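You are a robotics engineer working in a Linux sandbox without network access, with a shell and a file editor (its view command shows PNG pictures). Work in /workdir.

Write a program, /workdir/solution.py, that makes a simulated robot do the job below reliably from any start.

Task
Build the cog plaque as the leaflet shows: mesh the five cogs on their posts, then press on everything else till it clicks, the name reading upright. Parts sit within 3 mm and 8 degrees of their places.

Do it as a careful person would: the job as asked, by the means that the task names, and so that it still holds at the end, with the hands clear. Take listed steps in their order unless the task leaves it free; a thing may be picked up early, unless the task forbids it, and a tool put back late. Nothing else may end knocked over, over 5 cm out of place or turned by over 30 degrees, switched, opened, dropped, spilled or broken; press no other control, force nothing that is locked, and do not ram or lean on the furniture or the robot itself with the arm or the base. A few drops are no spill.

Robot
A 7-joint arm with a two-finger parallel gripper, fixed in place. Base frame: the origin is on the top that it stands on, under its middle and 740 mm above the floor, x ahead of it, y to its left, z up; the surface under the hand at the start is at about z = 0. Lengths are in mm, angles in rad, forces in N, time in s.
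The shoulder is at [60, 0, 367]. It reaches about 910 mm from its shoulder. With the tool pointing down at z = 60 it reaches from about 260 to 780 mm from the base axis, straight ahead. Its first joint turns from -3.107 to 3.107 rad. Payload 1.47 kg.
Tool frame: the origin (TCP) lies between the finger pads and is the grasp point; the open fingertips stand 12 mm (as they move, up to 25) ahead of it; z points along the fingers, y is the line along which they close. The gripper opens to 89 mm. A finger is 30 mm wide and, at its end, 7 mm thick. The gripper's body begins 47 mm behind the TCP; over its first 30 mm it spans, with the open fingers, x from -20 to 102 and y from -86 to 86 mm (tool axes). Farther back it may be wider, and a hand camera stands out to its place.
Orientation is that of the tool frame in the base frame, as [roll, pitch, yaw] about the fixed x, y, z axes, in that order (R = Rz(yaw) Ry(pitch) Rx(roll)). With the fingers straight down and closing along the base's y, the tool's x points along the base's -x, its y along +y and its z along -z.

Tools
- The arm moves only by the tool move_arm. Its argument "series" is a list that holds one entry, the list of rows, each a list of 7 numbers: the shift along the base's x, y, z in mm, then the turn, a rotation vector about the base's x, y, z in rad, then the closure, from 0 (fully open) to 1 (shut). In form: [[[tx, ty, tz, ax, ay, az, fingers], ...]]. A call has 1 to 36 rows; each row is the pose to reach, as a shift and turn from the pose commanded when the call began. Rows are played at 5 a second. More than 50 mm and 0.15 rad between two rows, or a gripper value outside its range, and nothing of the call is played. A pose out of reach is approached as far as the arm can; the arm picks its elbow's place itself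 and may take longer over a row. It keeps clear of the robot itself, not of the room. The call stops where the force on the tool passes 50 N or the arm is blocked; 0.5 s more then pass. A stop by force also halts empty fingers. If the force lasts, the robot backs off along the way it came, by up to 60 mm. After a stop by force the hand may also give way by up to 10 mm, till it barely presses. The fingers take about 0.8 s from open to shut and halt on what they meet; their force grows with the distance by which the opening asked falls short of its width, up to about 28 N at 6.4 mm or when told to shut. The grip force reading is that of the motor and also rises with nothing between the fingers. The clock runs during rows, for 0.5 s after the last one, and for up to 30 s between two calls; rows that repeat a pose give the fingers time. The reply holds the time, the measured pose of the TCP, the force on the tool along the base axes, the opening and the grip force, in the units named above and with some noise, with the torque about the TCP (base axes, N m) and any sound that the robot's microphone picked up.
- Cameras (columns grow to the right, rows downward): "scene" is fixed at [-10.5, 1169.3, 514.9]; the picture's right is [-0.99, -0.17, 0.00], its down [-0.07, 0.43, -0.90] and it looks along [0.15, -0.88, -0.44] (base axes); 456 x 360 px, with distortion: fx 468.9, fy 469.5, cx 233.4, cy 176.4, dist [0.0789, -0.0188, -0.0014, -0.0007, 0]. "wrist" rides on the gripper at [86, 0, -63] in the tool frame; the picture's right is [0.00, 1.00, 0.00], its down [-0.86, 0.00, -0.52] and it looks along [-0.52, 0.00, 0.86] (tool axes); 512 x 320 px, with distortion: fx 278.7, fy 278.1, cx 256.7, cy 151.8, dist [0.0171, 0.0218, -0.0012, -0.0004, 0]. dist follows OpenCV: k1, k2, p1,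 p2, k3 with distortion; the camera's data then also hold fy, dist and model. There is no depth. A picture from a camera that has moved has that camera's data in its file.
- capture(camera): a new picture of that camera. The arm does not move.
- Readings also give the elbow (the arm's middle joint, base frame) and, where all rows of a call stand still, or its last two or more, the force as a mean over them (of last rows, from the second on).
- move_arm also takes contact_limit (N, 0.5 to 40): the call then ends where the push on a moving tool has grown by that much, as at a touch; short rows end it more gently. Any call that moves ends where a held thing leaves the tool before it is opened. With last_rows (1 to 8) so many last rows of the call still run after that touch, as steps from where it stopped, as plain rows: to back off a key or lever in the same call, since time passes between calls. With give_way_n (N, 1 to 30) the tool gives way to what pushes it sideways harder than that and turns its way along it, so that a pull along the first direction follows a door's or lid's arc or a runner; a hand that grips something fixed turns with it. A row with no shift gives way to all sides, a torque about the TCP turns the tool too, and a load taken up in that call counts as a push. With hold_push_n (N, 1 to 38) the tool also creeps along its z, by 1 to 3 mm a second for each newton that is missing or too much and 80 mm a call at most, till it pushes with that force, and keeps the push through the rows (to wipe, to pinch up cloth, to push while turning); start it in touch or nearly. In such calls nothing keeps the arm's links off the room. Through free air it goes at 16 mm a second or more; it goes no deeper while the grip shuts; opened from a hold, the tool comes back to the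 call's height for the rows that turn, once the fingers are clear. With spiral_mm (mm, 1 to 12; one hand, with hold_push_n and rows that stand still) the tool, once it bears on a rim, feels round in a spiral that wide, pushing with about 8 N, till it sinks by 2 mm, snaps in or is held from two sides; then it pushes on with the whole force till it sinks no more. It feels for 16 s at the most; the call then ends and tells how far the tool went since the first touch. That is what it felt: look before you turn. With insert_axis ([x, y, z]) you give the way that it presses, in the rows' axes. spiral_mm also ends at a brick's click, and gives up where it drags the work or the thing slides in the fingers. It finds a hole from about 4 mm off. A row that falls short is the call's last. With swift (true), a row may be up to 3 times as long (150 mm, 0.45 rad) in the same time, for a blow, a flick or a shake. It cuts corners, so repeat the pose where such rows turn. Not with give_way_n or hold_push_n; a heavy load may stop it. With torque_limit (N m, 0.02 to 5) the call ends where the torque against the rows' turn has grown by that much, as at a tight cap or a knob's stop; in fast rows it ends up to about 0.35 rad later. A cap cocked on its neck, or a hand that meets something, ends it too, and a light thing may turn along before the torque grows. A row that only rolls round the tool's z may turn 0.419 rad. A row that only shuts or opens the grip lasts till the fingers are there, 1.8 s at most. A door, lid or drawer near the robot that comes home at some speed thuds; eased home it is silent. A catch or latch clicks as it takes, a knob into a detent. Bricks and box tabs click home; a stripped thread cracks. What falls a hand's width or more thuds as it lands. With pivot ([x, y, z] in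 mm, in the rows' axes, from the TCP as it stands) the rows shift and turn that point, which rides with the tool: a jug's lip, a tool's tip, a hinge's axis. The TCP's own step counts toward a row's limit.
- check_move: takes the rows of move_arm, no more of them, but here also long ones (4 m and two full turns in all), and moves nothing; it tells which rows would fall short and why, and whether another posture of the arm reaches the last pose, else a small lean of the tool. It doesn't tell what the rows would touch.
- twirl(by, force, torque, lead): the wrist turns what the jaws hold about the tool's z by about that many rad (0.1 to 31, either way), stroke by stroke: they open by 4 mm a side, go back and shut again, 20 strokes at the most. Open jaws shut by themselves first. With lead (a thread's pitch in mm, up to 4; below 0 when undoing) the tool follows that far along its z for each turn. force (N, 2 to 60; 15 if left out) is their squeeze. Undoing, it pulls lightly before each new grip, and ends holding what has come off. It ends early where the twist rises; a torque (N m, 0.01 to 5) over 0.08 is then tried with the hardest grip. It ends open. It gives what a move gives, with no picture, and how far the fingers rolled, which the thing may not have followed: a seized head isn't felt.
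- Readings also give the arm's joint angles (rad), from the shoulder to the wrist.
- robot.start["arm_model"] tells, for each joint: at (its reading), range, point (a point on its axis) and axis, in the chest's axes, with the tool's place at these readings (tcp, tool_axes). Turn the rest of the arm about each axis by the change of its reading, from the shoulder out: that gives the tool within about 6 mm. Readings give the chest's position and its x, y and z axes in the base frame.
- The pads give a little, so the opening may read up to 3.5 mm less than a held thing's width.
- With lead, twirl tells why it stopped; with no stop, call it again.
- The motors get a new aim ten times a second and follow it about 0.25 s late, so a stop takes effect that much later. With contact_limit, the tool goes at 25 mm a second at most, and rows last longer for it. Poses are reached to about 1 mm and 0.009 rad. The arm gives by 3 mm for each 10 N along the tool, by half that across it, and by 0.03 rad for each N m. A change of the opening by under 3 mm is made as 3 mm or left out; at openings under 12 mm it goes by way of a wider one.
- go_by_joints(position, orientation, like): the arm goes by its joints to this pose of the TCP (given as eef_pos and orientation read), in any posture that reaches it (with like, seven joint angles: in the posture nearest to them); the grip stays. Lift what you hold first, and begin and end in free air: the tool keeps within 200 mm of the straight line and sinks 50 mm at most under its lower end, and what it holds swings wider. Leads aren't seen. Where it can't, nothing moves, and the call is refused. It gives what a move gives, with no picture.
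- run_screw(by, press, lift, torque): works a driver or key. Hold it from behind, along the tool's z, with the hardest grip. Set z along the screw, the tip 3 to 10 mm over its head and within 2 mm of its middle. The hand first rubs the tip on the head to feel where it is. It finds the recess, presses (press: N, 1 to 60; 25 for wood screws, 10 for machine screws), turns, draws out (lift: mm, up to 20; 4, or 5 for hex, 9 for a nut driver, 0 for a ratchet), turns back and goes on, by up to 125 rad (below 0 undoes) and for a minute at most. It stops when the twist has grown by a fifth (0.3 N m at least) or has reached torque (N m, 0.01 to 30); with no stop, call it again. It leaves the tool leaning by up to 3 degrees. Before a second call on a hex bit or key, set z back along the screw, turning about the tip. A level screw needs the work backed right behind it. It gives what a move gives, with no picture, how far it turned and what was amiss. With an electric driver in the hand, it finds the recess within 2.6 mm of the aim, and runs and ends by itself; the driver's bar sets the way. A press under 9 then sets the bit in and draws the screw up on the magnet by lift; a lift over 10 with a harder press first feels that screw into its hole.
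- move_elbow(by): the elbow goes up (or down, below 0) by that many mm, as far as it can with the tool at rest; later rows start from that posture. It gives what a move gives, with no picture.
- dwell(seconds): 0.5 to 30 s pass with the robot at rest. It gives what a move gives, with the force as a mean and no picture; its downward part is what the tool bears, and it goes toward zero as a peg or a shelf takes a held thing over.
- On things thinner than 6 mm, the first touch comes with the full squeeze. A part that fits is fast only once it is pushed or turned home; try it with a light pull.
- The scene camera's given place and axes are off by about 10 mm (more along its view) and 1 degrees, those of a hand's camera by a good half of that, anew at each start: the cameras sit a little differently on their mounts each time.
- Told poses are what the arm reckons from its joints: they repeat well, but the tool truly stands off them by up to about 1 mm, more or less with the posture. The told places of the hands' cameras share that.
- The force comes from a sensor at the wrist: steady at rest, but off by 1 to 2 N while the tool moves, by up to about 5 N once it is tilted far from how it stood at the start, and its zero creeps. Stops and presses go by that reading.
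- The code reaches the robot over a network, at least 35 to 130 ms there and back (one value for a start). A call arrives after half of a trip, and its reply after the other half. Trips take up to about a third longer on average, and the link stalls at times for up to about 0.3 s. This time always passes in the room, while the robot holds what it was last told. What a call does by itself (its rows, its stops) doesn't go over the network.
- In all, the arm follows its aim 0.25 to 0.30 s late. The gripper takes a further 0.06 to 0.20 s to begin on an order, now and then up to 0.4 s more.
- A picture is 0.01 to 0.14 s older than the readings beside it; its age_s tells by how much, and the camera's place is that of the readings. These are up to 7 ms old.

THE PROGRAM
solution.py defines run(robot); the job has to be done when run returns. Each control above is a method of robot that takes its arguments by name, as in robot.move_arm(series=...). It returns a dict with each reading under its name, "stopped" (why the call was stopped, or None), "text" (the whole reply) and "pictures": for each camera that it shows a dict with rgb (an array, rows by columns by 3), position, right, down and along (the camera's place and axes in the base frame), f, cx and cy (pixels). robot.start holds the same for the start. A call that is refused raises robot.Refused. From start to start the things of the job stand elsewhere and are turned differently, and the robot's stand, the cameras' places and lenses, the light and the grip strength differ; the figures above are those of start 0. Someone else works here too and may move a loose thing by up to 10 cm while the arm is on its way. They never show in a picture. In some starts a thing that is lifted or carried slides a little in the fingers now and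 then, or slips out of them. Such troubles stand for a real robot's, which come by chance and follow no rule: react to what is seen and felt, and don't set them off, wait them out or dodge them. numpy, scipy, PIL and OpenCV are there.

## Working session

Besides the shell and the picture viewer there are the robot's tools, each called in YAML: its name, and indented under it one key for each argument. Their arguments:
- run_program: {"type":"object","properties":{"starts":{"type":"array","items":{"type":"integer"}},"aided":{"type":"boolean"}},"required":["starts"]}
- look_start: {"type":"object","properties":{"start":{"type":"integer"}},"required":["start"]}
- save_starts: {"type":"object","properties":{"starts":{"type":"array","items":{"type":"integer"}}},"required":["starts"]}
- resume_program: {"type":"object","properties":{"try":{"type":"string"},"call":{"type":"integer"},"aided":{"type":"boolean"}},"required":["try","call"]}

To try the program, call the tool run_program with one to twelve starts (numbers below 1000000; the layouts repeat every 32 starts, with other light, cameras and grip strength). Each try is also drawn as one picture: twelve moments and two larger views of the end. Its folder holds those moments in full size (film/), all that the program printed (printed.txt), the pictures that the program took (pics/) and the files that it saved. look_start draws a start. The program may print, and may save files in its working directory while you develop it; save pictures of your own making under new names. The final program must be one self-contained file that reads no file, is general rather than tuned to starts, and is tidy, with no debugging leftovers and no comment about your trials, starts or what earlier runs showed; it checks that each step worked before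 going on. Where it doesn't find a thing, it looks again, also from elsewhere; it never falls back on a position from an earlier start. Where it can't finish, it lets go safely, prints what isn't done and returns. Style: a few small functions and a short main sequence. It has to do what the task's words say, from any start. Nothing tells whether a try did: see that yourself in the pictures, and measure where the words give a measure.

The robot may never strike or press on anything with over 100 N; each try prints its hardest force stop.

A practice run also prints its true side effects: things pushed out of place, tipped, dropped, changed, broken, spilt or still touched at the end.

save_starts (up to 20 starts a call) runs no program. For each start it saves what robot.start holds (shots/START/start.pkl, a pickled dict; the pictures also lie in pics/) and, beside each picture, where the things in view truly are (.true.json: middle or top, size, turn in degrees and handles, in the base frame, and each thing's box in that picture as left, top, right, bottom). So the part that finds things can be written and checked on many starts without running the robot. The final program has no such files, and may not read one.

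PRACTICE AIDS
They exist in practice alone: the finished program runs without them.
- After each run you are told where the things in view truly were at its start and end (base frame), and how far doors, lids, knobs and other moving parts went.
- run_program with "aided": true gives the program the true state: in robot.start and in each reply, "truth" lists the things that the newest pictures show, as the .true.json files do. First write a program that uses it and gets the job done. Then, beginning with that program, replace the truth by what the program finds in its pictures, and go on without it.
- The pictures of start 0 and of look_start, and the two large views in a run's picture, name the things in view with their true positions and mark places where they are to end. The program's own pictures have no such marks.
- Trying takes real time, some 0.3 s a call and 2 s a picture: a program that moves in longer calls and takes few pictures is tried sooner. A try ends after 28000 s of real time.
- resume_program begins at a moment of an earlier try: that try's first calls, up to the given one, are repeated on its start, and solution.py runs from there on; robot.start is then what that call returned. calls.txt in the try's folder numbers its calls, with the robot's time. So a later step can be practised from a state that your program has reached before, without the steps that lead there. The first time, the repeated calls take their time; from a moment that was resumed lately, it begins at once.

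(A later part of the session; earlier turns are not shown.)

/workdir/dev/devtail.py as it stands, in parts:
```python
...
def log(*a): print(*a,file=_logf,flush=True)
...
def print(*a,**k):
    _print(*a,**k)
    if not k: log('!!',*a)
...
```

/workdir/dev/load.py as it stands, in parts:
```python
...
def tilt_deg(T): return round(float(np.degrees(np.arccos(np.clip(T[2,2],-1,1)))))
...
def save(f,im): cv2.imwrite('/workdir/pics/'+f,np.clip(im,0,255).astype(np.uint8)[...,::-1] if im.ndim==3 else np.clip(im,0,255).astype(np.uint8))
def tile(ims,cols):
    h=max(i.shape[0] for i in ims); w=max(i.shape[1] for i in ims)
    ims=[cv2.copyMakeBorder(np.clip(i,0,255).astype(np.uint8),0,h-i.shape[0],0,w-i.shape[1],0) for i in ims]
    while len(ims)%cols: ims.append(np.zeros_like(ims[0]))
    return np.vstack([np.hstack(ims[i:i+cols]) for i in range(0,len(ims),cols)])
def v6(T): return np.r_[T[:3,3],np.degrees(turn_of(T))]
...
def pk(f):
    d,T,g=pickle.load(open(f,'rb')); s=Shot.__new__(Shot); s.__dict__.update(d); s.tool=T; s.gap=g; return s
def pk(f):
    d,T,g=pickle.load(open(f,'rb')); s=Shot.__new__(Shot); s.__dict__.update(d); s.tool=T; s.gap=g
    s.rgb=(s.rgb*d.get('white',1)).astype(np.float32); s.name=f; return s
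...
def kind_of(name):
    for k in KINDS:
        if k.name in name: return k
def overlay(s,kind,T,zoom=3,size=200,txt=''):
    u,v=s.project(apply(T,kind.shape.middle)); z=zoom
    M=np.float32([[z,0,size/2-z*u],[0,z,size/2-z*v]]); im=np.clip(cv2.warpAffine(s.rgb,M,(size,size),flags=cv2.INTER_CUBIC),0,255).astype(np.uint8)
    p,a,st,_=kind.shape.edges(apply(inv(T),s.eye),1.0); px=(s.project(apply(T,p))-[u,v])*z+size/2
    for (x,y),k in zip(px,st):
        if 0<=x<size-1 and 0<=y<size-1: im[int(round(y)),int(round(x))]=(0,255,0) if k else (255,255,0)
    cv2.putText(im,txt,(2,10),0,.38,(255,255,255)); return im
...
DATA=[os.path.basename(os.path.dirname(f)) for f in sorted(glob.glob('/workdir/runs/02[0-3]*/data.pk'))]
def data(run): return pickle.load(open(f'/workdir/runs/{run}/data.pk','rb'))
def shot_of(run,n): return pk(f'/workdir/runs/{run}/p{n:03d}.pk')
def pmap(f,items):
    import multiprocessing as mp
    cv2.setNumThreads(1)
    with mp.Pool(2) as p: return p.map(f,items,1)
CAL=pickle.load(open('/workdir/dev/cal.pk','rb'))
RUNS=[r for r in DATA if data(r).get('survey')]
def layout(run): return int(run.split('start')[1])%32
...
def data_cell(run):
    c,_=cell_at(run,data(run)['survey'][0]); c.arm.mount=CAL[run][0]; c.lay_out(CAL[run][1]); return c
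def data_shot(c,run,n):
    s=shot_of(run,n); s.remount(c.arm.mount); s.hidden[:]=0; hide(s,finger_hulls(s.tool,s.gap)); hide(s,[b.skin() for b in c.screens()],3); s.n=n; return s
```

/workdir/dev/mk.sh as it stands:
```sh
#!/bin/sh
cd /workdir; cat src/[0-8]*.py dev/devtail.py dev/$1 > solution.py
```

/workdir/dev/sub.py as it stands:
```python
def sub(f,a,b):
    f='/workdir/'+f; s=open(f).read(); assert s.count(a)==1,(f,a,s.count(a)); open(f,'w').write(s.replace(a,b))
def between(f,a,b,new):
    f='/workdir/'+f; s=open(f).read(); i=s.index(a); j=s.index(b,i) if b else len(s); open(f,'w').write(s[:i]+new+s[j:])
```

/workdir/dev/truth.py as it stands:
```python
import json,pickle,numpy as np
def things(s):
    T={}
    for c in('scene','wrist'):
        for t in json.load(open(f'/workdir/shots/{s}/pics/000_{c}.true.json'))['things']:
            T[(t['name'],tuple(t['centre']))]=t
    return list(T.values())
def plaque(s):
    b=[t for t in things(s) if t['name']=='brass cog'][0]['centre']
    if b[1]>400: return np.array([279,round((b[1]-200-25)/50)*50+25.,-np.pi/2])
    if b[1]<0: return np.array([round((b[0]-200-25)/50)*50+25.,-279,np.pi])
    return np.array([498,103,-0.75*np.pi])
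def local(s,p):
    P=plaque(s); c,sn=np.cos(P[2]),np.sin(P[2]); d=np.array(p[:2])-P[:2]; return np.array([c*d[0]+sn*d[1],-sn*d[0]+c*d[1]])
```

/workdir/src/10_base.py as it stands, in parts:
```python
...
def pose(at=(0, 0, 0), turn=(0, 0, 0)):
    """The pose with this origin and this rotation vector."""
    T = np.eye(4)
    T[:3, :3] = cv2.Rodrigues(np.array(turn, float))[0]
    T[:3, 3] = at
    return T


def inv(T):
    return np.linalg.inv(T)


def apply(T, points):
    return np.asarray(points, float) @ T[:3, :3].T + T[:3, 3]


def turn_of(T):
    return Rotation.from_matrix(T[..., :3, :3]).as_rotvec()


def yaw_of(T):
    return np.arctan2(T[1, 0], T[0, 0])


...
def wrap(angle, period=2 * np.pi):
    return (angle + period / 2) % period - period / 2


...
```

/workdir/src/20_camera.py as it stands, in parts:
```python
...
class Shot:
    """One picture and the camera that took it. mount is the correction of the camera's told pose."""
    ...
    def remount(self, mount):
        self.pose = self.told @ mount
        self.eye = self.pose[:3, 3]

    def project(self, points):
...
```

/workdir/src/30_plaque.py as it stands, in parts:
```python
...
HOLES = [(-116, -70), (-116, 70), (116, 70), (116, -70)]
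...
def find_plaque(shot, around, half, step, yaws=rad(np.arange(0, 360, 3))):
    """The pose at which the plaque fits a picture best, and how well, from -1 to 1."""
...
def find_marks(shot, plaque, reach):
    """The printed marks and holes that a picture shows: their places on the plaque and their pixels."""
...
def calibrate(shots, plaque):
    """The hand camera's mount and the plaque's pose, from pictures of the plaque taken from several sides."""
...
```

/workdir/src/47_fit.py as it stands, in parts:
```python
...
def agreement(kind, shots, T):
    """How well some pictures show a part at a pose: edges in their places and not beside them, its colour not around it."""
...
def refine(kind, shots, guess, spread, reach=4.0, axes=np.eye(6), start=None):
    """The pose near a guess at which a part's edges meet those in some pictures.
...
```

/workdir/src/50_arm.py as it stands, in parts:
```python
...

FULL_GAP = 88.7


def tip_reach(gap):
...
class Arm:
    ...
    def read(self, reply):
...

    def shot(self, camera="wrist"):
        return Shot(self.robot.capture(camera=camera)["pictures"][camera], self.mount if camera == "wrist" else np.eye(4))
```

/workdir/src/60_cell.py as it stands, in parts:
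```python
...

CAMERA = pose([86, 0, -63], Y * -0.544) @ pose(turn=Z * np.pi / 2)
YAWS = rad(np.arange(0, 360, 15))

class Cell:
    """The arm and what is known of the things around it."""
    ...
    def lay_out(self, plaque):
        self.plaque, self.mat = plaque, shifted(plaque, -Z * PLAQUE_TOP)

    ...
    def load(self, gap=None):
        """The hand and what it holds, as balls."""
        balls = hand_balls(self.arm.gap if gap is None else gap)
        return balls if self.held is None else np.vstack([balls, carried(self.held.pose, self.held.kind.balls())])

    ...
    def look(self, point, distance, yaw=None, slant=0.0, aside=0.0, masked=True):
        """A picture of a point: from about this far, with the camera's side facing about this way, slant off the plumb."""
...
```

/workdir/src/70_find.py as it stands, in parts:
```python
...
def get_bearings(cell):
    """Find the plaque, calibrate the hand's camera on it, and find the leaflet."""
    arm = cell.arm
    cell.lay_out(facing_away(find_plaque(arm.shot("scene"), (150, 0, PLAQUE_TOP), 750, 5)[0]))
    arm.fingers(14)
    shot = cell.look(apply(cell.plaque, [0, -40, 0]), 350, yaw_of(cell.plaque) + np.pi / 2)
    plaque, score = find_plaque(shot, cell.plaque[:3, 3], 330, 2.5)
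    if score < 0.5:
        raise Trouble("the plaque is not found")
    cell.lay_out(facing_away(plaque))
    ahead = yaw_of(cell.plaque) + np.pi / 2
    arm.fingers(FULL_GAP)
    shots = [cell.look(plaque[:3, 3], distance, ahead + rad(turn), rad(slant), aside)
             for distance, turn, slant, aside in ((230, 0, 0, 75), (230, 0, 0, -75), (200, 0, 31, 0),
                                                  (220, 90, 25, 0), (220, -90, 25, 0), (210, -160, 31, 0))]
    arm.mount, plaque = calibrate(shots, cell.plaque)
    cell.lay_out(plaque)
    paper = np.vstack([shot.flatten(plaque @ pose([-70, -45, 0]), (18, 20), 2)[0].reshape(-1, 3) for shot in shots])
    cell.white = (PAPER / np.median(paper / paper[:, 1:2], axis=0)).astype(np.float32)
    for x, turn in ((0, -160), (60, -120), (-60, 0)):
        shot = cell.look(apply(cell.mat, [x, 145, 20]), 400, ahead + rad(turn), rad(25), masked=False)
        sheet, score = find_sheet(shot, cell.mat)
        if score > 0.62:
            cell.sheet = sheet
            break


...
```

View /workdir/pics/ex.png

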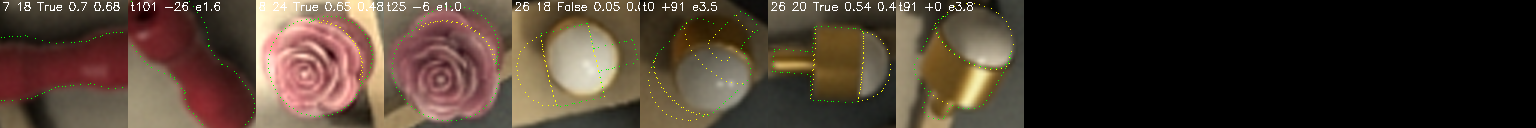

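```bash
cd /workdir; cat > dev/t7.py <<'E'
exec(open('/workdir/dev/load.py').read())
res=pickle.load(open('/workdir/dev/ex.pk','rb')); ims=[]
for r in res:
    if r[2]=='crank knob' or r[2]=='name plate' and min(r[5])<0.3:
        run=r[0]; c=data_cell(run); t,a,b=[x for x in data(run)['close'] if x[1]==r[1]][0]; S=[data_shot(c,run,n) for n in (a,b)]; k=kind_of(r[2]); T=r[10]
        F=T@pose(k.shape.middle)@pose(turn=X*np.pi)@pose(-k.shape.middle)
        A,B=[refine(k,S,G,[3,3,3,0.15,0.15,0.2],1.5) for G in (T,F)]
        print(run,r[1],t['tilt'],t['yaw'],tilt_deg(T),round(np.degrees(np.arctan2(T[1,2],T[0,2]))),[np.round([agreement(k,[s],G) for s in S],2) for G in (A,B)])
        ims+=[overlay(s,k,A,2.6,190,f'{layout(run)}') for s in S]
save('t7.png',tile(ims,8))
E
python3 dev/t7.py | sed 's/array//g'
```

```text
020_start2 20 89 -98.0 90 83 [([0.7 , 0.76]), ([0.7 , 0.54])]
021_start12 18 75 -89.0 73 56 [([0.74, 0.71]), ([0.62, 0.54])]
021_start13 20 89 -134.0 90 -42 [([0.93, 0.84]), ([0.69, 0.53])]
021_start5 18 75 -97.0 77 145 [([0.8 , 0.69]), ([0.66, 0.62])]
021_start7 18 101 -130.0 75 -18 [([0.7 , 0.69]), ([0.67, 0.48])]
021_start8 22 89 74.0 90 -108 [([0.95, 0.66]), ([0.65, 0.67])]
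021_start9 24 89 85.0 90 -15 [([0.8 , 0.81]), ([0.83, 0.6 ])]
022_start16 18 89 47.0 90 156 [([0.74, 0.62]), ([0.67, 0.59])]
022_start19 18 89 -95.0 90 -3 [([0.88, 0.61]), ([0.74, 0.7 ])]
022_start23 22 89 146.0 90 -35 [([0.94, 0.81]), ([0.68, 0.68])]
022_start25 20 89 -81.0 90 3 [([0.73, 0.56]), ([0.8 , 0.51])]
023_start27 24 0 164.0 0 23 [([0.97, 0.38]), ([0.88, 0.64])]
023_start29 24 102 17.0 102 -56 [([0.77, 0.62]), ([0.73, 0.64])]
```

View /workdir/pics/t7.png

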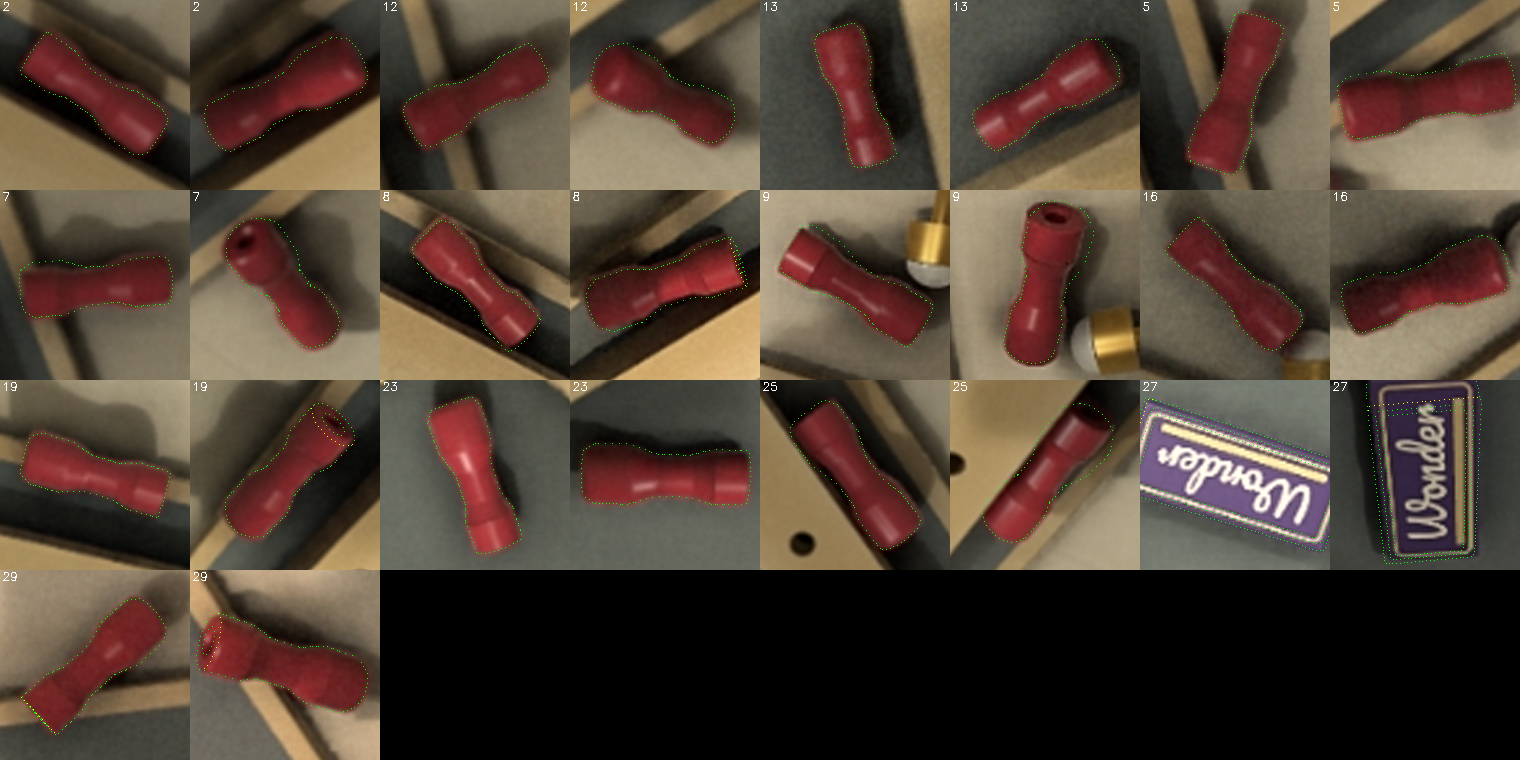

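```bash
cd /workdir; cat > dev/t8.py <<'E'
exec(open('/workdir/dev/load.py').read())
run='023_start27'; c=data_cell(run); ims=[]
for n in (24,25,26,27,22,23):
    s=data_shot(c,run,n); im=np.clip(s.rgb,0,255).astype(np.uint8).copy(); print(n,s.t,s.joints,s.eye)
    for t in data(run)['truth']:
        u,v=s.project(np.array(t['centre'])); cv2.circle(im,(int(u),int(v)),2,(0,255,0),-1)
    for x,y in HOLES:
        u,v=s.project(apply(c.plaque,[x,y,0])); cv2.circle(im,(int(u),int(v)),2,(255,0,0),-1)
    ims.append(im)
save('t8.png',tile(ims,3))
E
python3 dev/t8.py; grep -n "??\|!!" runs/023_start27/log.txt; cat runs/023_start27/printed.txt | head
```

```text
24 83.8 [-0.52  0.18 -0.01  2.94 -2.17 -0.35  0.06] [210.24 122.81 197.74]
25 92.0 [ 1.16  0.04  0.07  3.02  1.96 -0.21  2.76] [112.4  128.76 147.03]
26 98.5 [ 0.81  0.36 -0.01  2.54 -0.12 -0.09  0.1 ] [411.29 392.69 201.34]
27 100.5 [ 0.86  0.53  0.03  2.03 -0.3   0.68 -0.91] [343.72 464.92 150.36]
22 78.2 [-0.11  0.18 -0.01  2.98 -0.01 -0.36  0.01] [448.35 -42.24 193.53]
23 80.1 [-0.09  0.26  0.02  2.54 -0.41  0.45 -0.78] [467.9   53.94 142.57]
```

View /workdir/pics/t8.png

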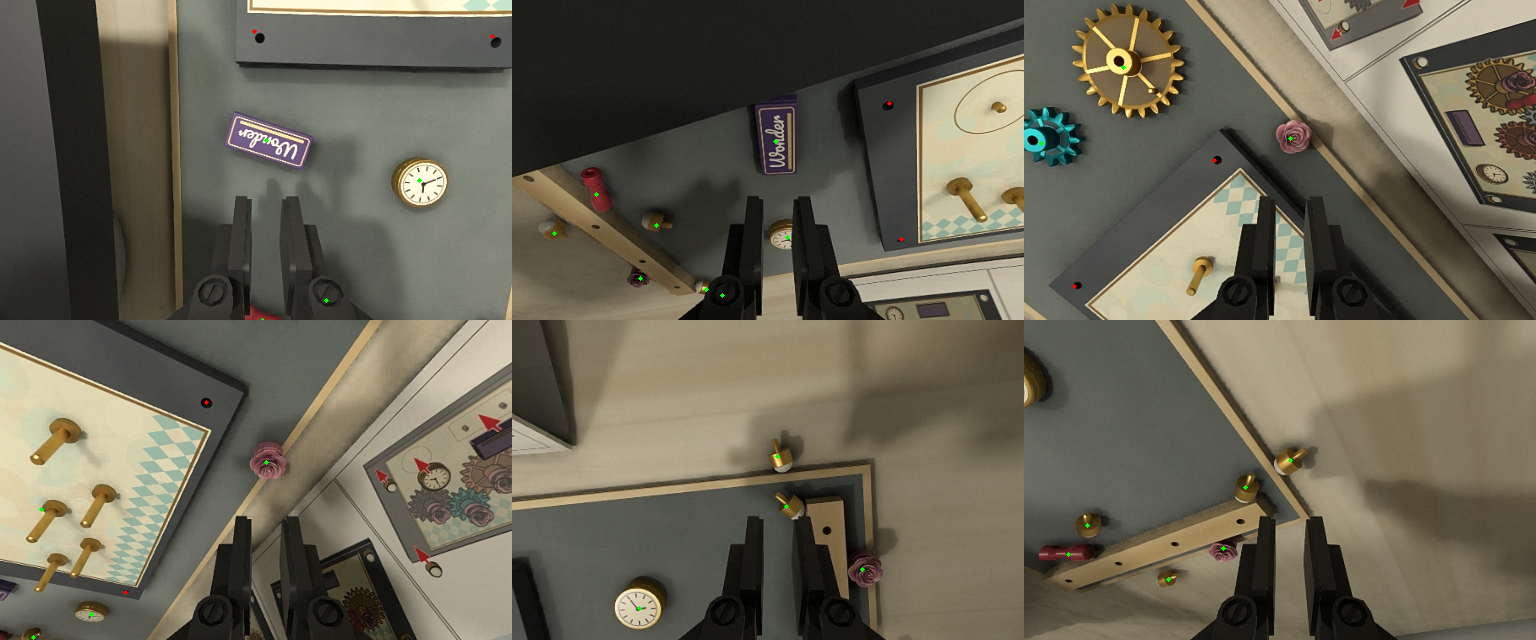

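```bash
cd /workdir; cat > dev/t9.py <<'E'
exec(open('/workdir/dev/load.py').read())
out=[]
for run in RUNS:
    fs=sorted(glob.glob(f'/workdir/runs/{run}/p0*.pk')); S=[pk(f) for f in fs]
    rel=np.array([v6(inv(CAMERA)@inv(s.tool)@s.told) for s in S]); rel-=np.median(rel,0)
    c=data_cell(run)
    for s,r in zip(S,rel):
        s.remount(CAL[run][0]); places,px=find_marks(s,c.plaque,7); off=None
        if len(places)>=2:
            P=apply(c.plaque,places); off=np.median(np.linalg.norm(s.project(P)-px,axis=1))/s.focal[0]*57.3
        out.append((np.linalg.norm(r[:3]),np.linalg.norm(r[3:]),off,s.name[-22:],s.joints))
a=np.array([o[:2] for o in out]); print(np.percentile(a,[50,90,99,100],axis=0))
for o in sorted(out,key=lambda o:-o[0])[:8]: print(*o)
print(np.percentile([o[2] for o in out if o[2] is not None],[50,90,99]))
for o in sorted([o for o in out if o[2] is not None],key=lambda o:-o[2])[:25]: print(np.round(o[:3],2),*o[3:])
E
python3 dev/t9.py
```

```text
[[1.31 0.08]
 [2.03 0.16]
 [2.5  0.24]
 [2.89 0.45]]
2.89228388177232 0.14123347692286853 0.04042458190509999 ns/022_start22/p009.pk [ 0.98  0.14  0.05  2.3   0.36  1.16 -2.67]
2.7688879094432726 0.18106919509213776 0.031131780528930335 ns/022_start22/p006.pk [ 0.83  0.03  0.11  2.57 -0.11  0.64  2.6 ]
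2.7087369054518766 0.07146229108125737 0.04184466482839109 ns/022_start24/p006.pk [ 0.29  0.28 -0.04  2.21 -0.07  0.74  2.66]
2.6028453313215643 0.1343095057186921 0.09402928272301272 ns/021_start10/p012.pk [-0.78  0.9   0.02  1.19  0.61  1.04 -1.7 ]
2.5469677565886224 0.17938188570715843 None uns/021_start4/p027.pk [1.03 1.49 0.17 0.4  0.31 1.16 1.69]
2.5308436669304717 0.10595177461312723 None ns/022_start20/p020.pk [-0.16  0.13 -0.05  3.02 -0.04 -0.34  0.03]
2.5172850590349656 0.13671437246755358 0.20732998205441694 ns/022_start20/p011.pk [ 0.98  0.96  0.03  1.03  0.48  1.4  -2.11]
2.5088686615660873 0.1317695073964604 0.0827022025075195 ns/022_start17/p010.pk [ 0.39  1.04  0.04  0.88  0.45  1.49 -2.14]
[0.09 0.24 0.61]
[0.56 0.12 1.37] ns/023_start27/p017.pk [-0.41 -0.47 -0.05  2.94  0.38  1.12 -2.62]
[1.64 0.05 0.67] ns/023_start27/p011.pk [ 0.98  0.98  0.02  1.    0.48  1.42 -2.12]
[0.82 0.16 0.66] ns/023_start30/p012.pk [ 0.1   0.81 -0.02  1.34  0.68  0.95 -1.7 ]
[2.14 0.1  0.66] ns/023_start27/p010.pk [ 1.16  0.75  0.07  1.39  0.37  1.39 -2.42]
[1.49 0.1  0.62] ns/022_start16/p024.pk [ 1.55  0.2   0.05  2.88  2.12 -0.37 -0.14]
[2.11 0.07 0.61] ns/023_start29/p022.pk [-0.11 -0.35  0.    2.98  2.69 -0.22 -2.44]
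[1.19 0.08 0.57] ns/023_start30/p020.pk [ 0.61  0.23  0.03  2.85  0.03 -0.28 -0.02]
[2.05 0.03 0.54] ns/023_start27/p001.pk [ 1.54 -0.53  0.07  2.88 -0.66  0.93  2.04]
[1.35 0.04 0.53] ns/023_start27/p026.pk [ 0.81  0.36 -0.01  2.54 -0.12 -0.09  0.1 ]
[0.56 0.01 0.48] ns/023_start27/p013.pk [ 0.27  0.   -0.04  2.52  0.75  0.85 -2.27]
[2.36 0.06 0.44] ns/023_start27/p008.pk [ 0.65 -0.15  0.02  2.2   0.04  1.19 -2.84]
[1.19 0.07 0.41] ns/022_start26/p010.pk [ 1.16  0.75  0.06  1.39  0.37  1.39 -2.42]
[2.   0.04 0.38] ns/023_start27/p025.pk [ 1.16  0.04  0.07  3.02  1.96 -0.21  2.76]
[1.3  0.07 0.38] ns/022_start26/p017.pk [-0.41 -0.45 -0.04  2.93  0.39  1.1  -2.63]
[0.64 0.07 0.38] uns/021_start7/p012.pk [-0.75  0.9  -0.03  1.18  0.65  1.06 -1.71]
[1.16 0.07 0.38] ns/022_start15/p010.pk [ 1.2   0.95  0.06  1.03  0.36  1.52 -2.34]
[0.78 0.01 0.38] ns/023_start27/p012.pk [ 0.81  0.54 -0.02  1.78  0.74  0.87 -1.9 ]
[1.1  0.1  0.33] uns/021_start7/p011.pk [-0.59  1.02  0.02  0.96  0.58  1.16 -1.71]
[1.18 0.04 0.32] uns/021_start9/p011.pk [-0.58  1.02 -0.    0.97  0.59  1.16 -1.71]
[1.13 0.08 0.31] ns/022_start16/p009.pk [ 1.09  0.39  0.05  1.96  0.38  1.23 -2.56]
[2.21 0.1  0.3 ] ns/023_start27/p009.pk [ 1.    0.15  0.04  2.29  0.36  1.15 -2.67]
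[1.93 0.45 0.3 ] ns/022_start25/p011.pk [ 0.98  0.95  0.02  1.05  0.48  1.4  -2.13]
[1.27 0.1  0.29] ns/022_start19/p027.pk [ 1.46  0.67  0.04  1.81 -0.28  0.76 -0.94]
[0.92 0.02 0.29] ns/022_start15/p009.pk [ 1.06  0.27  0.03  2.13  0.38  1.18 -2.62]
[2.18 0.15 0.29] uns/021_start3/p008.pk [-0.93 -0.01 -0.06  2.05  0.03  1.21 -2.92]
```

```bash
cd /workdir; cat > dev/g2.py <<'E'
np.set_printoptions(precision=2)
def run(robot):
    cell=Cell(robot); arm=cell.arm; cell.lay_out(pose([279,275,20],Z*-np.pi/2))
    def ph(self,masked=True):
        p0=arm.pose; out=[]
        for k in range(2):
            r=robot.capture(camera='wrist'); pic=r['pictures']['wrist']; out.append((np.array(pic['position'])-apply(p0,[86,0,-63]),pic.get('age_s'),r.get('t')))
        for k in range(2):
            arm.read(robot.dwell(seconds=0.5)); out.append((v6(inv(TG[0])@arm.pose)))
        r=robot.capture(camera='wrist'); pic=r['pictures']['wrist']; out.append(np.array(pic['position'])-apply(arm.pose,[86,0,-63]))
        log('end',v6(inv(TG[0])@p0),*out); 
        if not TG[1]: log(list(r.keys()),list(pic.keys()),r['text']); TG[1]=1
    TG=[None,0]; tv=Cell.travel
    def trav(self,T,j): TG[0]=T; tv(self,T,j)
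    Cell.travel=trav; Cell.photo=ph
    for p,d,y,s in (((279,275,20),230,0,0),((279,275,20),220,1.5,0.4),((217,95,11),175,0.5,0.2),((217,95,11),160,1.7,0.7),((450,0,11),175,0,0.2),((450,0,11),160,1.2,0.7)):
        cell.look(np.array(p,float),d,y,s)
E
sh dev/mk.sh g2.py
```

```text
(no output)
```

run_program:
  starts: [0]

```text
start 0: the program crashed; ended at 35 s after 28 calls; force stops 0; side effects: none; picture: runs/024_start0/film.png
truly, at the start (base frame, mm): brass cog middle [349.0, 475.0, 15.0], turned -90.0 degrees; steel cog middle [274.0, 560.0, 15.0], turned -67.0 degrees; copper cog middle [334.0, 631.0, 15.0], turned 71.0 degrees; teal cog middle [257.0, 465.0, 15.0], turned -21.0 degrees; iron cog middle [232.0, 640.0, 15.0], turned 32.0 degrees; pink rose cap middle [165.0, 297.0, 15.0], turned -69.0 degrees; pink rose cap middle [404.0, 184.0, 15.0], turned 96.0 degrees; pink rose cap middle [120.0, 519.0, 9.0], turned -38.0 degrees; pink rose cap middle [430.0, 35.0, 10.0], turned -68.0 degrees; pink rose cap middle [85.0, 394.0, 9.0], turned 113.0 degrees; pearl pin middle [236.0, -136.0, 7.0], turned 9.0 degrees; pearl pin middle [288.0, 27.0, 13.0], turned -113.0 degrees; pearl pin middle [446.0, -165.0, 8.0], turned 96.0 degrees; pearl pin middle [404.0, -123.0, 7.0], turned -142.0 degrees; crank knob middle [342.0, 28.0, 12.0], turned -56.0 degrees; clock dial middle [315.0, 114.0, 11.0], turned 0.0 degrees
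truly, at the end (base frame, mm): brass cog middle [349.0, 475.0, 15.0], turned -90.0 degrees; steel cog middle [274.0, 560.0, 15.0], turned -67.0 degrees; copper cog middle [334.0, 631.0, 15.0], turned 71.0 degrees; teal cog middle [257.0, 465.0, 15.0], turned -21.0 degrees; iron cog middle [232.0, 640.0, 15.0], turned 32.0 degrees; pink rose cap middle [165.0, 297.0, 15.0], turned -69.0 degrees; pink rose cap middle [404.0, 184.0, 15.0], turned 96.0 degrees; pink rose cap middle [120.0, 519.0, 9.0], turned -38.0 degrees; pink rose cap middle [430.0, 35.0, 10.0], turned -68.0 degrees; pink rose cap middle [85.0, 394.0, 9.0], turned 113.0 degrees; pearl pin middle [236.0, -136.0, 7.0], turned 9.0 degrees; pearl pin middle [288.0, 27.0, 13.0], turned -113.0 degrees; pearl pin middle [446.0, -165.0, 8.0], turned 96.0 degrees; pearl pin middle [404.0, -123.0, 7.0], turned -142.0 degrees; crank knob middle [342.0, 28.0, 12.0], turned -56.0 degrees; clock dial middle [315.0, 114.0, 11.0], turned 0.0 degrees
Traceback (most recent call last):
  File "solution.py", line 1687, in run
    cell.look(np.array(p,float),d,y,s)
    ~~~~~~~~~^^^^^^^^^^^^^^^^^^^^^^^^^
  File "solution.py", line 997, in look
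    raise Trouble("there is no place to look from")
<run_path>.Trouble: there is no place to look from
```

```bash
cd /workdir; sed 's/array//g' runs/024_start0/log.txt | cut -c1-420
```

```text
end [-0.75  0.4   0.23  0.   -0.06  0.15] (([ 1.62,  0.02, -0.07]), 0.024, None) (([ 1.72,  0.02, -0.07]), 0.054, None) [-0.39  0.    0.21  0.   -0.06  0.15] [-0.47  0.    0.16  0.   -0.06  0.15] [ 1.52 -0.28 -0.27]
['stopped', 'text', 'taken', 'pictures'] ['position', 'right', 'down', 'along', 'f', 'cx', 'cy', 'fy', 'dist', 'model', 'age_s', 'rgb'] taken
end [-0.04 -0.03  0.19  0.18 -0.17  0.17] (([ 0.95, -0.17, -0.06]), 0.029, None) (([ 0.95, -0.07, -0.06]), 0.025, None) [ 0.05 -0.14  0.21  0.18 -0.17  0.17] [-0.05 -0.13  0.19  0.18 -0.17  0.17] [ 1.05 -0.07 -0.06]
end [-0.06  0.52  0.61 -0.1   0.07  0.14] (([ 1.37, -0.08, -0.33]), 0.046, None) (([ 1.47, -0.08, -0.33]), 0.043, None) [0.13 0.01 0.52 0.03 0.01 0.14] [0.13 0.01 0.52 0.03 0.01 0.14] [ 1.4  -0.34 -0.25]
end [ 0.16 -0.25  0.12 -0.21 -0.29 -0.02] (([2.01, 0.1 , 0.  ]), 0.053, None) (([1.61, 0.3 , 0.  ]), 0.049, None) [ 0.09 -0.17  0.03  0.18 -0.06 -0.14] [ 0.01 -0.23  0.05  0.18 -0.06 -0.14] [ 1.28 -0.2  -0.48]
```

```bash
cd /workdir; cat > dev/t9.py <<'E'
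exec(open('/workdir/dev/load.py').read())
import truth as tr
for run in RUNS:
    fs=sorted(glob.glob(f'/workdir/runs/{run}/p0*.pk')); S=[pk(f) for f in fs]
    A=np.vstack([np.c_[np.eye(3),s.tool[:3,:3]] for s in S]); b=np.concatenate([s.told[:3,3]-s.tool[:3,3] for s in S])
    x=np.linalg.lstsq(A,b,rcond=None)[0]; r=(A@x-b).reshape(-1,3)
    rot=np.array([np.degrees(turn_of(inv(CAMERA)@inv(s.tool)@s.told)) for s in S])
    P=tr.plaque(layout(run))
    print(run,'base',x[:3],'tool',x[3:],'res',r.std(0),'rot',rot.mean(0),rot.std(0),'plaque err',CAL[run][1][:3,3]-[P[0],P[1],20])
E
python3 dev/t9.py
```

```text
020_start2 base [ 0.92  0.65 -0.21] tool [ 86.14  -0.06 -63.  ] res [0.19 0.26 0.22] rot [ 0.07  0.02 -0.06] [0.1  0.07 0.05] plaque err [1.29 0.46 0.15]
021_start10 base [-0.29 -1.29 -0.59] tool [ 86.21   0.01 -63.29] res [0.29 0.38 0.17] rot [ 0.06 -0.04  0.16] [0.05 0.08 0.06] plaque err [-0.03 -1.08  0.  ]
021_start11 base [-1.33 -0.22 -0.46] tool [ 86.37   0.03 -62.97] res [0.26 0.2  0.2 ] rot [0.02 0.01 0.02] [0.06 0.05 0.06] plaque err [-1.7  -0.18 -0.17]
021_start12 base [-0.1   1.64 -0.43] tool [ 86.21   0.06 -63.06] res [0.22 0.22 0.4 ] rot [ 0.04 -0.01  0.07] [0.05 0.07 0.08] plaque err [-0.6   2.4   0.56]
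021_start13 base [ 1.11  0.16 -0.38] tool [ 85.99   0.   -62.91] res [0.23 0.21 0.3 ] rot [0.04 0.02 0.02] [0.05 0.06 0.06] plaque err [ 0.56  0.26 -0.03]
021_start14 base [ 1.21  0.39 -0.31] tool [ 86.17  -0.06 -63.02] res [0.19 0.17 0.21] rot [ 0.01  0.02 -0.03] [0.05 0.05 0.04] plaque err [1.15 0.4  0.68]
021_start3 base [ 1.11  0.85 -0.38] tool [ 86.14  -0.02 -63.02] res [0.2  0.18 0.19] rot [ 0.02 -0.01 -0.  ] [0.05 0.06 0.05] plaque err [ 1.58  1.45 -0.31]
021_start4 base [-0.81 -1.06 -0.7 ] tool [ 86.32   0.02 -63.32] res [0.21 0.19 0.23] rot [ 0.03 -0.04  0.07] [0.06 0.05 0.04] plaque err [-1.02 -0.82 -0.12]
021_start5 base [-1.53  0.22 -0.53] tool [ 86.2   -0.05 -63.22] res [0.13 0.17 0.23] rot [ 0.03  0.02 -0.02] [0.04 0.05 0.04] plaque err [-2.28  0.56  0.29]
021_start6 base [-0.92  1.18 -0.5 ] tool [ 86.19  -0.06 -63.17] res [0.16 0.17 0.2 ] rot [ 0.02 -0.01  0.04] [0.05 0.05 0.04] plaque err [-1.08  1.23 -0.27]
021_start7 base [ 1.33  0.11 -0.31] tool [ 86.12   0.04 -63.05] res [0.19 0.26 0.22] rot [ 0.03 -0.02  0.03] [0.07 0.07 0.03] plaque err [0.36 0.15 0.3 ]
021_start8 base [-0.03  1.23 -0.76] tool [ 86.31  -0.01 -63.48] res [0.21 0.27 0.26] rot [0.02 0.   0.01] [0.08 0.06 0.06] plaque err [-0.26  1.29 -0.07]
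021_start9 base [-1.16 -0.03 -0.4 ] tool [ 86.21   0.   -63.22] res [0.2  0.22 0.24] rot [ 0.03  0.02 -0.05] [0.04 0.06 0.04] plaque err [-0.65  0.05 -0.36]
022_start15 base [ 0.    1.33 -0.42] tool [ 86.22  -0.03 -63.02] res [0.27 0.2  0.23] rot [ 0.04  0.01 -0.02] [0.08 0.05 0.06] plaque err [ 0.59  2.16 -1.02]
022_start16 base [ 0.4   1.12 -0.67] tool [ 86.26   0.05 -63.46] res [0.21 0.14 0.2 ] rot [ 0.04 -0.    0.  ] [0.05 0.06 0.05] plaque err [-0.87  1.09 -0.42]
022_start17 base [-0.57 -1.5  -0.62] tool [ 86.25  -0.02 -63.12] res [0.2  0.23 0.33] rot [ 0.03 -0.01 -0.03] [0.08 0.05 0.07] plaque err [-0.35 -0.98 -0.16]
022_start18 base [-0.57 -1.38 -0.62] tool [ 86.3    0.05 -63.25] res [0.17 0.17 0.17] rot [ 0.04 -0.    0.03] [0.04 0.03 0.04] plaque err [-1.07 -1.61 -0.36]
022_start19 base [ 0.34 -1.36 -0.34] tool [ 87.     0.   -62.45] res [0.23 0.23 0.25] rot [ 0.01  0.   -0.03] [0.1  0.08 0.06] plaque err [ 0.15 -1.81 -0.05]
022_start20 base [ 0.95  1.22 -0.47] tool [ 88.85   0.04 -61.39] res [0.34 0.3  0.27] rot [ 0.04 -0.02  0.  ] [0.04 0.07 0.07] plaque err [ 0.84  2.07 -0.71]
022_start21 base [-0.39  1.18 -0.65] tool [ 86.33  -0.03 -63.38] res [0.21 0.31 0.18] rot [-0.01 -0.01 -0.01] [0.08 0.07 0.06] plaque err [-1.17  1.69  0.21]
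022_start22 base [ 1.21  1.19 -0.47] tool [ 86.17   0.01 -63.09] res [0.15 0.2  0.16] rot [-0.01 -0.03 -0.02] [0.09 0.09 0.04] plaque err [ 0.63  1.09 -0.18]
022_start23 base [-1.07 -0.   -0.37] tool [ 86.19  -0.01 -63.07] res [0.19 0.11 0.16] rot [ 0.02  0.   -0.03] [0.04 0.03 0.05] plaque err [-0.9   0.1  -0.38]
022_start24 base [-0.69 -1.48 -0.34] tool [ 86.15  -0.05 -62.91] res [0.18 0.23 0.24] rot [ 0.03 -0.01  0.01] [0.06 0.04 0.06] plaque err [-0.47 -1.28 -0.7 ]
022_start25 base [ 0.47 -1.26 -0.22] tool [ 86.19   0.02 -62.92] res [0.29 0.23 0.22] rot [ 0.01 -0.   -0.01] [0.11 0.1  0.1 ] plaque err [ 0.26 -1.85  0.05]
022_start26 base [-1.16 -0.66 -0.39] tool [ 86.17  -0.02 -63.06] res [0.23 0.24 0.19] rot [ 0.01  0.   -0.  ] [0.1  0.09 0.05] plaque err [-0.14  0.15 -2.11]
023_start27 base [-1.38  0.83 -0.47] tool [ 84.51  -0.06 -60.11] res [0.21 0.15 0.18] rot [ 0.04 -0.   -0.04] [0.05 0.04 0.04] plaque err [-0.57  2.36 -1.29]
023_start28 base [-1.22 -0.43 -0.47] tool [ 86.23   0.02 -63.2 ] res [0.18 0.15 0.16] rot [ 0.03  0.01 -0.03] [0.06 0.04 0.04] plaque err [-1.3  -0.25 -0.48]
023_start29 base [-1.38  0.74 -0.5 ] tool [ 86.2    0.03 -63.04] res [0.16 0.21 0.21] rot [ 0.03 -0.01  0.04] [0.04 0.05 0.04] plaque err [-1.88  0.21 -0.12]
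023_start30 base [-0.56 -1.02 -0.36] tool [ 86.17   0.03 -63.19] res [0.13 0.21 0.2 ] rot [ 0.02  0.02 -0.03] [0.06 0.04 0.04] plaque err [-1.21 -1.1  -0.01]
023_start31 base [ 1.29 -0.38 -0.42] tool [ 86.22   0.05 -63.11] res [0.21 0.15 0.18] rot [ 0.04  0.   -0.03] [0.06 0.06 0.04] plaque err [ 0.58 -0.05 -0.25]
```

```bash
cd /workdir; python3 - <<'E'
exec(open('/workdir/dev/sub.py').read())
between('src/50_arm.py','    def shot(self',None,'''    def shot(self):
        """A picture from the hand at rest. The camera's place is taken from the tool's, so that the two agree."""
        self.read(self.robot.dwell(seconds=0.5))
        picture = self.robot.capture(camera="wrist")["pictures"]["wrist"]
        return Shot({**picture, "position": apply(self.pose, CAMERA[:3, 3])}, self.mount)

''')
sub('src/50_arm.py','FULL_GAP = 88.7\n','FULL_GAP = 88.7\nCAMERA = pose([86, 0, -63], Y * -0.544) @ pose(turn=Z * np.pi / 2)\n')
sub('src/60_cell.py','CAMERA = pose([86, 0, -63], Y * -0.544) @ pose(turn=Z * np.pi / 2)\n','')
sub('src/70_find.py','find_plaque(arm.shot("scene"), (150','find_plaque(Shot(arm.robot.start["pictures"]["scene"]), (150')
sub('dev/load.py',"def shot_of(run,n): return pk(f'/workdir/runs/{run}/p{n:03d}.pk')","def shot_of(run,n):\n    s=pk(f'/workdir/runs/{run}/p{n:03d}.pk'); s.told[:3,3]=apply(s.tool,CAMERA[:3,3]); return s")
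E
cat > dev/cal_all.py <<'E'
exec(open('/workdir/dev/load.py').read())
import truth as tr
def one(run):
    shots=[shot_of(run,n) for n in range(2,8)]
    pl=shots[0].plaque
    try: mount,plaque=calibrate(shots,pl)
    except Trouble as e: return run,None
    res=[]
    for n in list(range(2,8))+data(run).get('survey',[]):
        s=shot_of(run,n); s.remount(mount); places,px=find_marks(s,plaque,7)
        res.append(np.median(np.linalg.norm(s.project(apply(plaque,places))-px,axis=1)) if len(places)>1 else np.nan)
    return run,(mount,plaque,np.round(res,1))
res=dict(pmap(one,DATA))
for run,r in res.items():
    P=tr.plaque(int(run.split('start')[1])%32); d=data(run)
    print(run[4:], None if r is None else (v6(r[0]).round(1), (r[1][:3,3]-[P[0],P[1],20]).round(1), round(np.degrees(wrap(yaw_of(r[1])-P[2])),2), r[2][~np.isnan(r[2])]))
pickle.dump(res,open('/workdir/dev/cal.pk','wb'))
E
time python3 dev/cal_all.py | sed 's/array//g;s/np.float64//g;s/[(),]//g;s/  */ /g'
```

```text
start2 [ 2.3 0.7 -0.8 0.3 0.4 0. ] [ 0.4 -0.2 0.1] 0.28 [0.1 0.2 0.1 0.2 0.2 0.3 0.8 1.3 2.2 1.6 0.4 1.3]
start10 [ 0.9 -5. -5.2 0.4 -0.1 -0.9] [0.3 0.2 0.1] 0.4 [0.3 0.6 0.3 0.2 0.3 0.4 1.5 2.1 2.5 0.9 0.2 1.7]
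start11 [ 2.2 7.2 5.8 -0.5 0.1 0.3] [-0.3 0.1 -0.2] -0.02 [0.1 0.2 0.3 0.2 0.2 0.3 0.5 1. 0.6 0.4 0.4]
start12 [ 4. 0.9 -7.5 -0. 0.2 -0.4] [-0.5 0.8 0.5] 0.17 [0.2 0.1 0.2 0.3 0.2 0.3 0.6 0.4 2.4 0.8 0.3 0.9]
start13 [ -7.6 1.5 -14.1 0.5 -0.2 0.3] [-0.4 -0. -0.5] 0.12 [0.6 0.2 0.5 0.3 0.2 0.2 1.4 0.6 0.8 0.6 1.1 1.6]
start14 [-3.3 1.6 -6.4 0.1 0.5 0.4] [-0.1 0.1 0.8] 0.13 [0.2 0.2 0.3 0.3 0.2 0.3 0.6 1. 0.9 0.5 0.6]
start3 [ 1.8 -4.9 -4.7 -0.3 0.3 0.2] [0.5 0.7 0.1] 0.1 [0.4 0.4 0.4 0.2 0.2 0.2 0.3 0.6 0.2 0.2 0.5 0.4]
start4 [ 2.8 2.7 2.6 0.1 -0.5 -0.6] [-0.2 0.2 0.2] -0.02 [0.3 0.2 0.3 0.2 0.1 0.2 0.3 0.6 0.3 0.3 0.5]
start5 [-1.2 1.2 6.2 -0.3 -0.6 -0.3] [-0.6 0.4 0.4] 0.16 [0.2 0.2 0.2 0.2 0.3 0.2 1.9 0.3 0.8 0.2 0.6]
start6 [ 1.8 -6.9 -0.5 0.6 0.5 -0.5] [-0.1 -0.1 0.2] -0.03 [1.1 0.3 0.5 0.3 0.3 0.3 0.3 0.6 0.7 0.4 0.5 0.6]
start7 [ 6.7 -1.7 -3.7 -0.2 0.3 -0.2] [-1.1 -0.1 0.3] -0.06 [0.3 0.2 0.3 0.3 0.3 0.4 0.7 1. 1. 1.2 0.2 1.3]
start8 [ -2.2 -5.6 -10.3 -0.1 -0.1 0.6] [-0.2 0. 0.4] -0.1 [0.2 0.2 0.2 0.3 0.3 0.2 0.6 1.4 1.1 1.2 0.2 0.3]
start9 [ 0.6 0.2 3.7 -0.3 0.4 -0.3] [ 0.5 0. -0.1] 0.21 [0.2 0.5 0.4 0.2 0.4 0.3 0.2 0.4 1.4 1. 0.5 0.6]
start15 [-3.8 2.5 -4.4 0.1 0.1 0.5] [ 0.8 0.8 -1.1] -0.17 [0.3 0.4 0.4 0.4 0.5 0.3 1.5 2.4 1.5 1.2 0.5 0.4]
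start16 [-4.3 -1.3 -1. 0.3 -0.1 -0.3] [-1.3 0. 0.2] -0.02 [0.1 0.2 0.4 0.3 0.3 0.2 1.1 0.3 0.9 1.3 0.6 1. ]
start17 [ 1.4 -0.5 6. -0.3 -0.8 0.2] [0.2 0.6 0.4] 0.06 [0.3 0.5 0.7 0.2 0.3 0.3 0.5 0.3 0.7 0.7 0.8 0.8]
start18 [-4. -1.4 1.9 -0.5 0.7 -0.3] [-0.5 -0.2 0.1] -0.06 [0.4 0.2 0.1 0.2 0.3 0.3 0.8 0.5 0.5 0.6 0.4 0.6]
start19 [ 3.6 7. -9.1 -0.5 0.6 -0.1] [-0.1 -0.4 0.1] 0.06 [0.3 0.3 0.3 0.4 0.3 0.3 0.3 0.5 0.8 1. 0.2 1. ]
start20 [ 0.7 6.7 -11. -0.1 0.2 0.2] [-0.2 1.1 -0.2] 0.09 [0.7 0.2 0.2 0.3 0.3 0.4 0.4 0.6 1.3 0.5 0.6 1.5]
start21 [ 3.2 3. 2.6 0. -0.3 0.6] [-0.7 0.5 0.3] -0.2 [0.1 0.2 0.3 0.3 0.1 0.2 0.9 2. 2. 1.8 0.2 0.7]
start22 [ 6.1 1.6 0.9 0.2 -0.3 0.6] [-0.6 -0.1 0.2] 0.11 [0.2 0.2 0.2 0.2 0.2 0.2 0.5 0.4 0.5 0.3 0.4 0.7]
start23 [ 1.7 2.3 0.4 -0.5 0.2 0. ] [ 0.3 0.2 -0.3] -0.06 [0.3 0.2 0.1 0.2 0.2 0.3 0.7 1.1 1.2 0.3 0.4]
start24 [ 4.3 -0.6 2.1 -0.1 -0.3 -0.5] [ 0.2 0.2 -0.6] -0.07 [0.2 0.3 0.3 0.4 0.2 0.2 0.7 1.4 0.7 0.3 0.2 0.6]
start25 [ 5.6 -2.5 3.2 0.1 -0.6 0.3] [-0.1 -0.6 0.1] -0.17 [0.3 0.3 0.3 0.3 0.2 0.3 1.1 1.5 2.4 0.9 0.3 0.6]
start26 [-2.7 0.2 5.3 -0.1 1.2 0. ] [ 1.1 0.9 -1.8] -0.34 [0.3 0.5 1.2 1.1 0.7 0.4 2. 3.5 1.4 1.3 2.7]
start1 [-3. 2.4 4.7 0.4 -0.1 -0.8] [-0.4 -0.1 0.6] 0.69 [0.3 0.9 0.5 0.4 0.3 0.3]
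start27 [ -3.9 -2.2 -13.2 0.9 -0.3 0. ] [ 1. 1.6 -1.1] -0.71 [0.5 0.3 0.7 0.6 0.2 0.4 2. 4.7 4.6 2.8 2.3 6.8]
start28 [ 8.1 2.4 10.6 -0.5 -0.2 -0.4] [-0.2 0.2 0.1] 0.04 [0.3 0.1 0.1 0.3 0.2 0.2 0.2 0.6 0.3 0.5 0.9]
start29 [ 1.5 7.1 5.5 -0.3 -0. 0.2] [-0.4 -0.6 0.1] 0.02 [0.2 0.5 0.5 0.3 0.3 0.3 0.4 0.8 0.6 1. 1.6]
start30 [ 0.2 1.1 2.7 -0.1 0. 0.1] [-0.6 -0.2 0.4] 0.05 [0.2 0.2 0.6 0.2 0.2 0.3 0.7 0.9 0.8 3.1 0.4 1.1]
start31 [ 0.3 1. -9. 0.3 0.5 -0.3] [-0.6 0.3 0.4] 0.14 [0.2 0.2 0.2 0.2 0.3 0.3 0.5 0.3 0.5 0.2 0.9]
real	1m5.822s
user	1m51.819s
sys	0m10.000s
```

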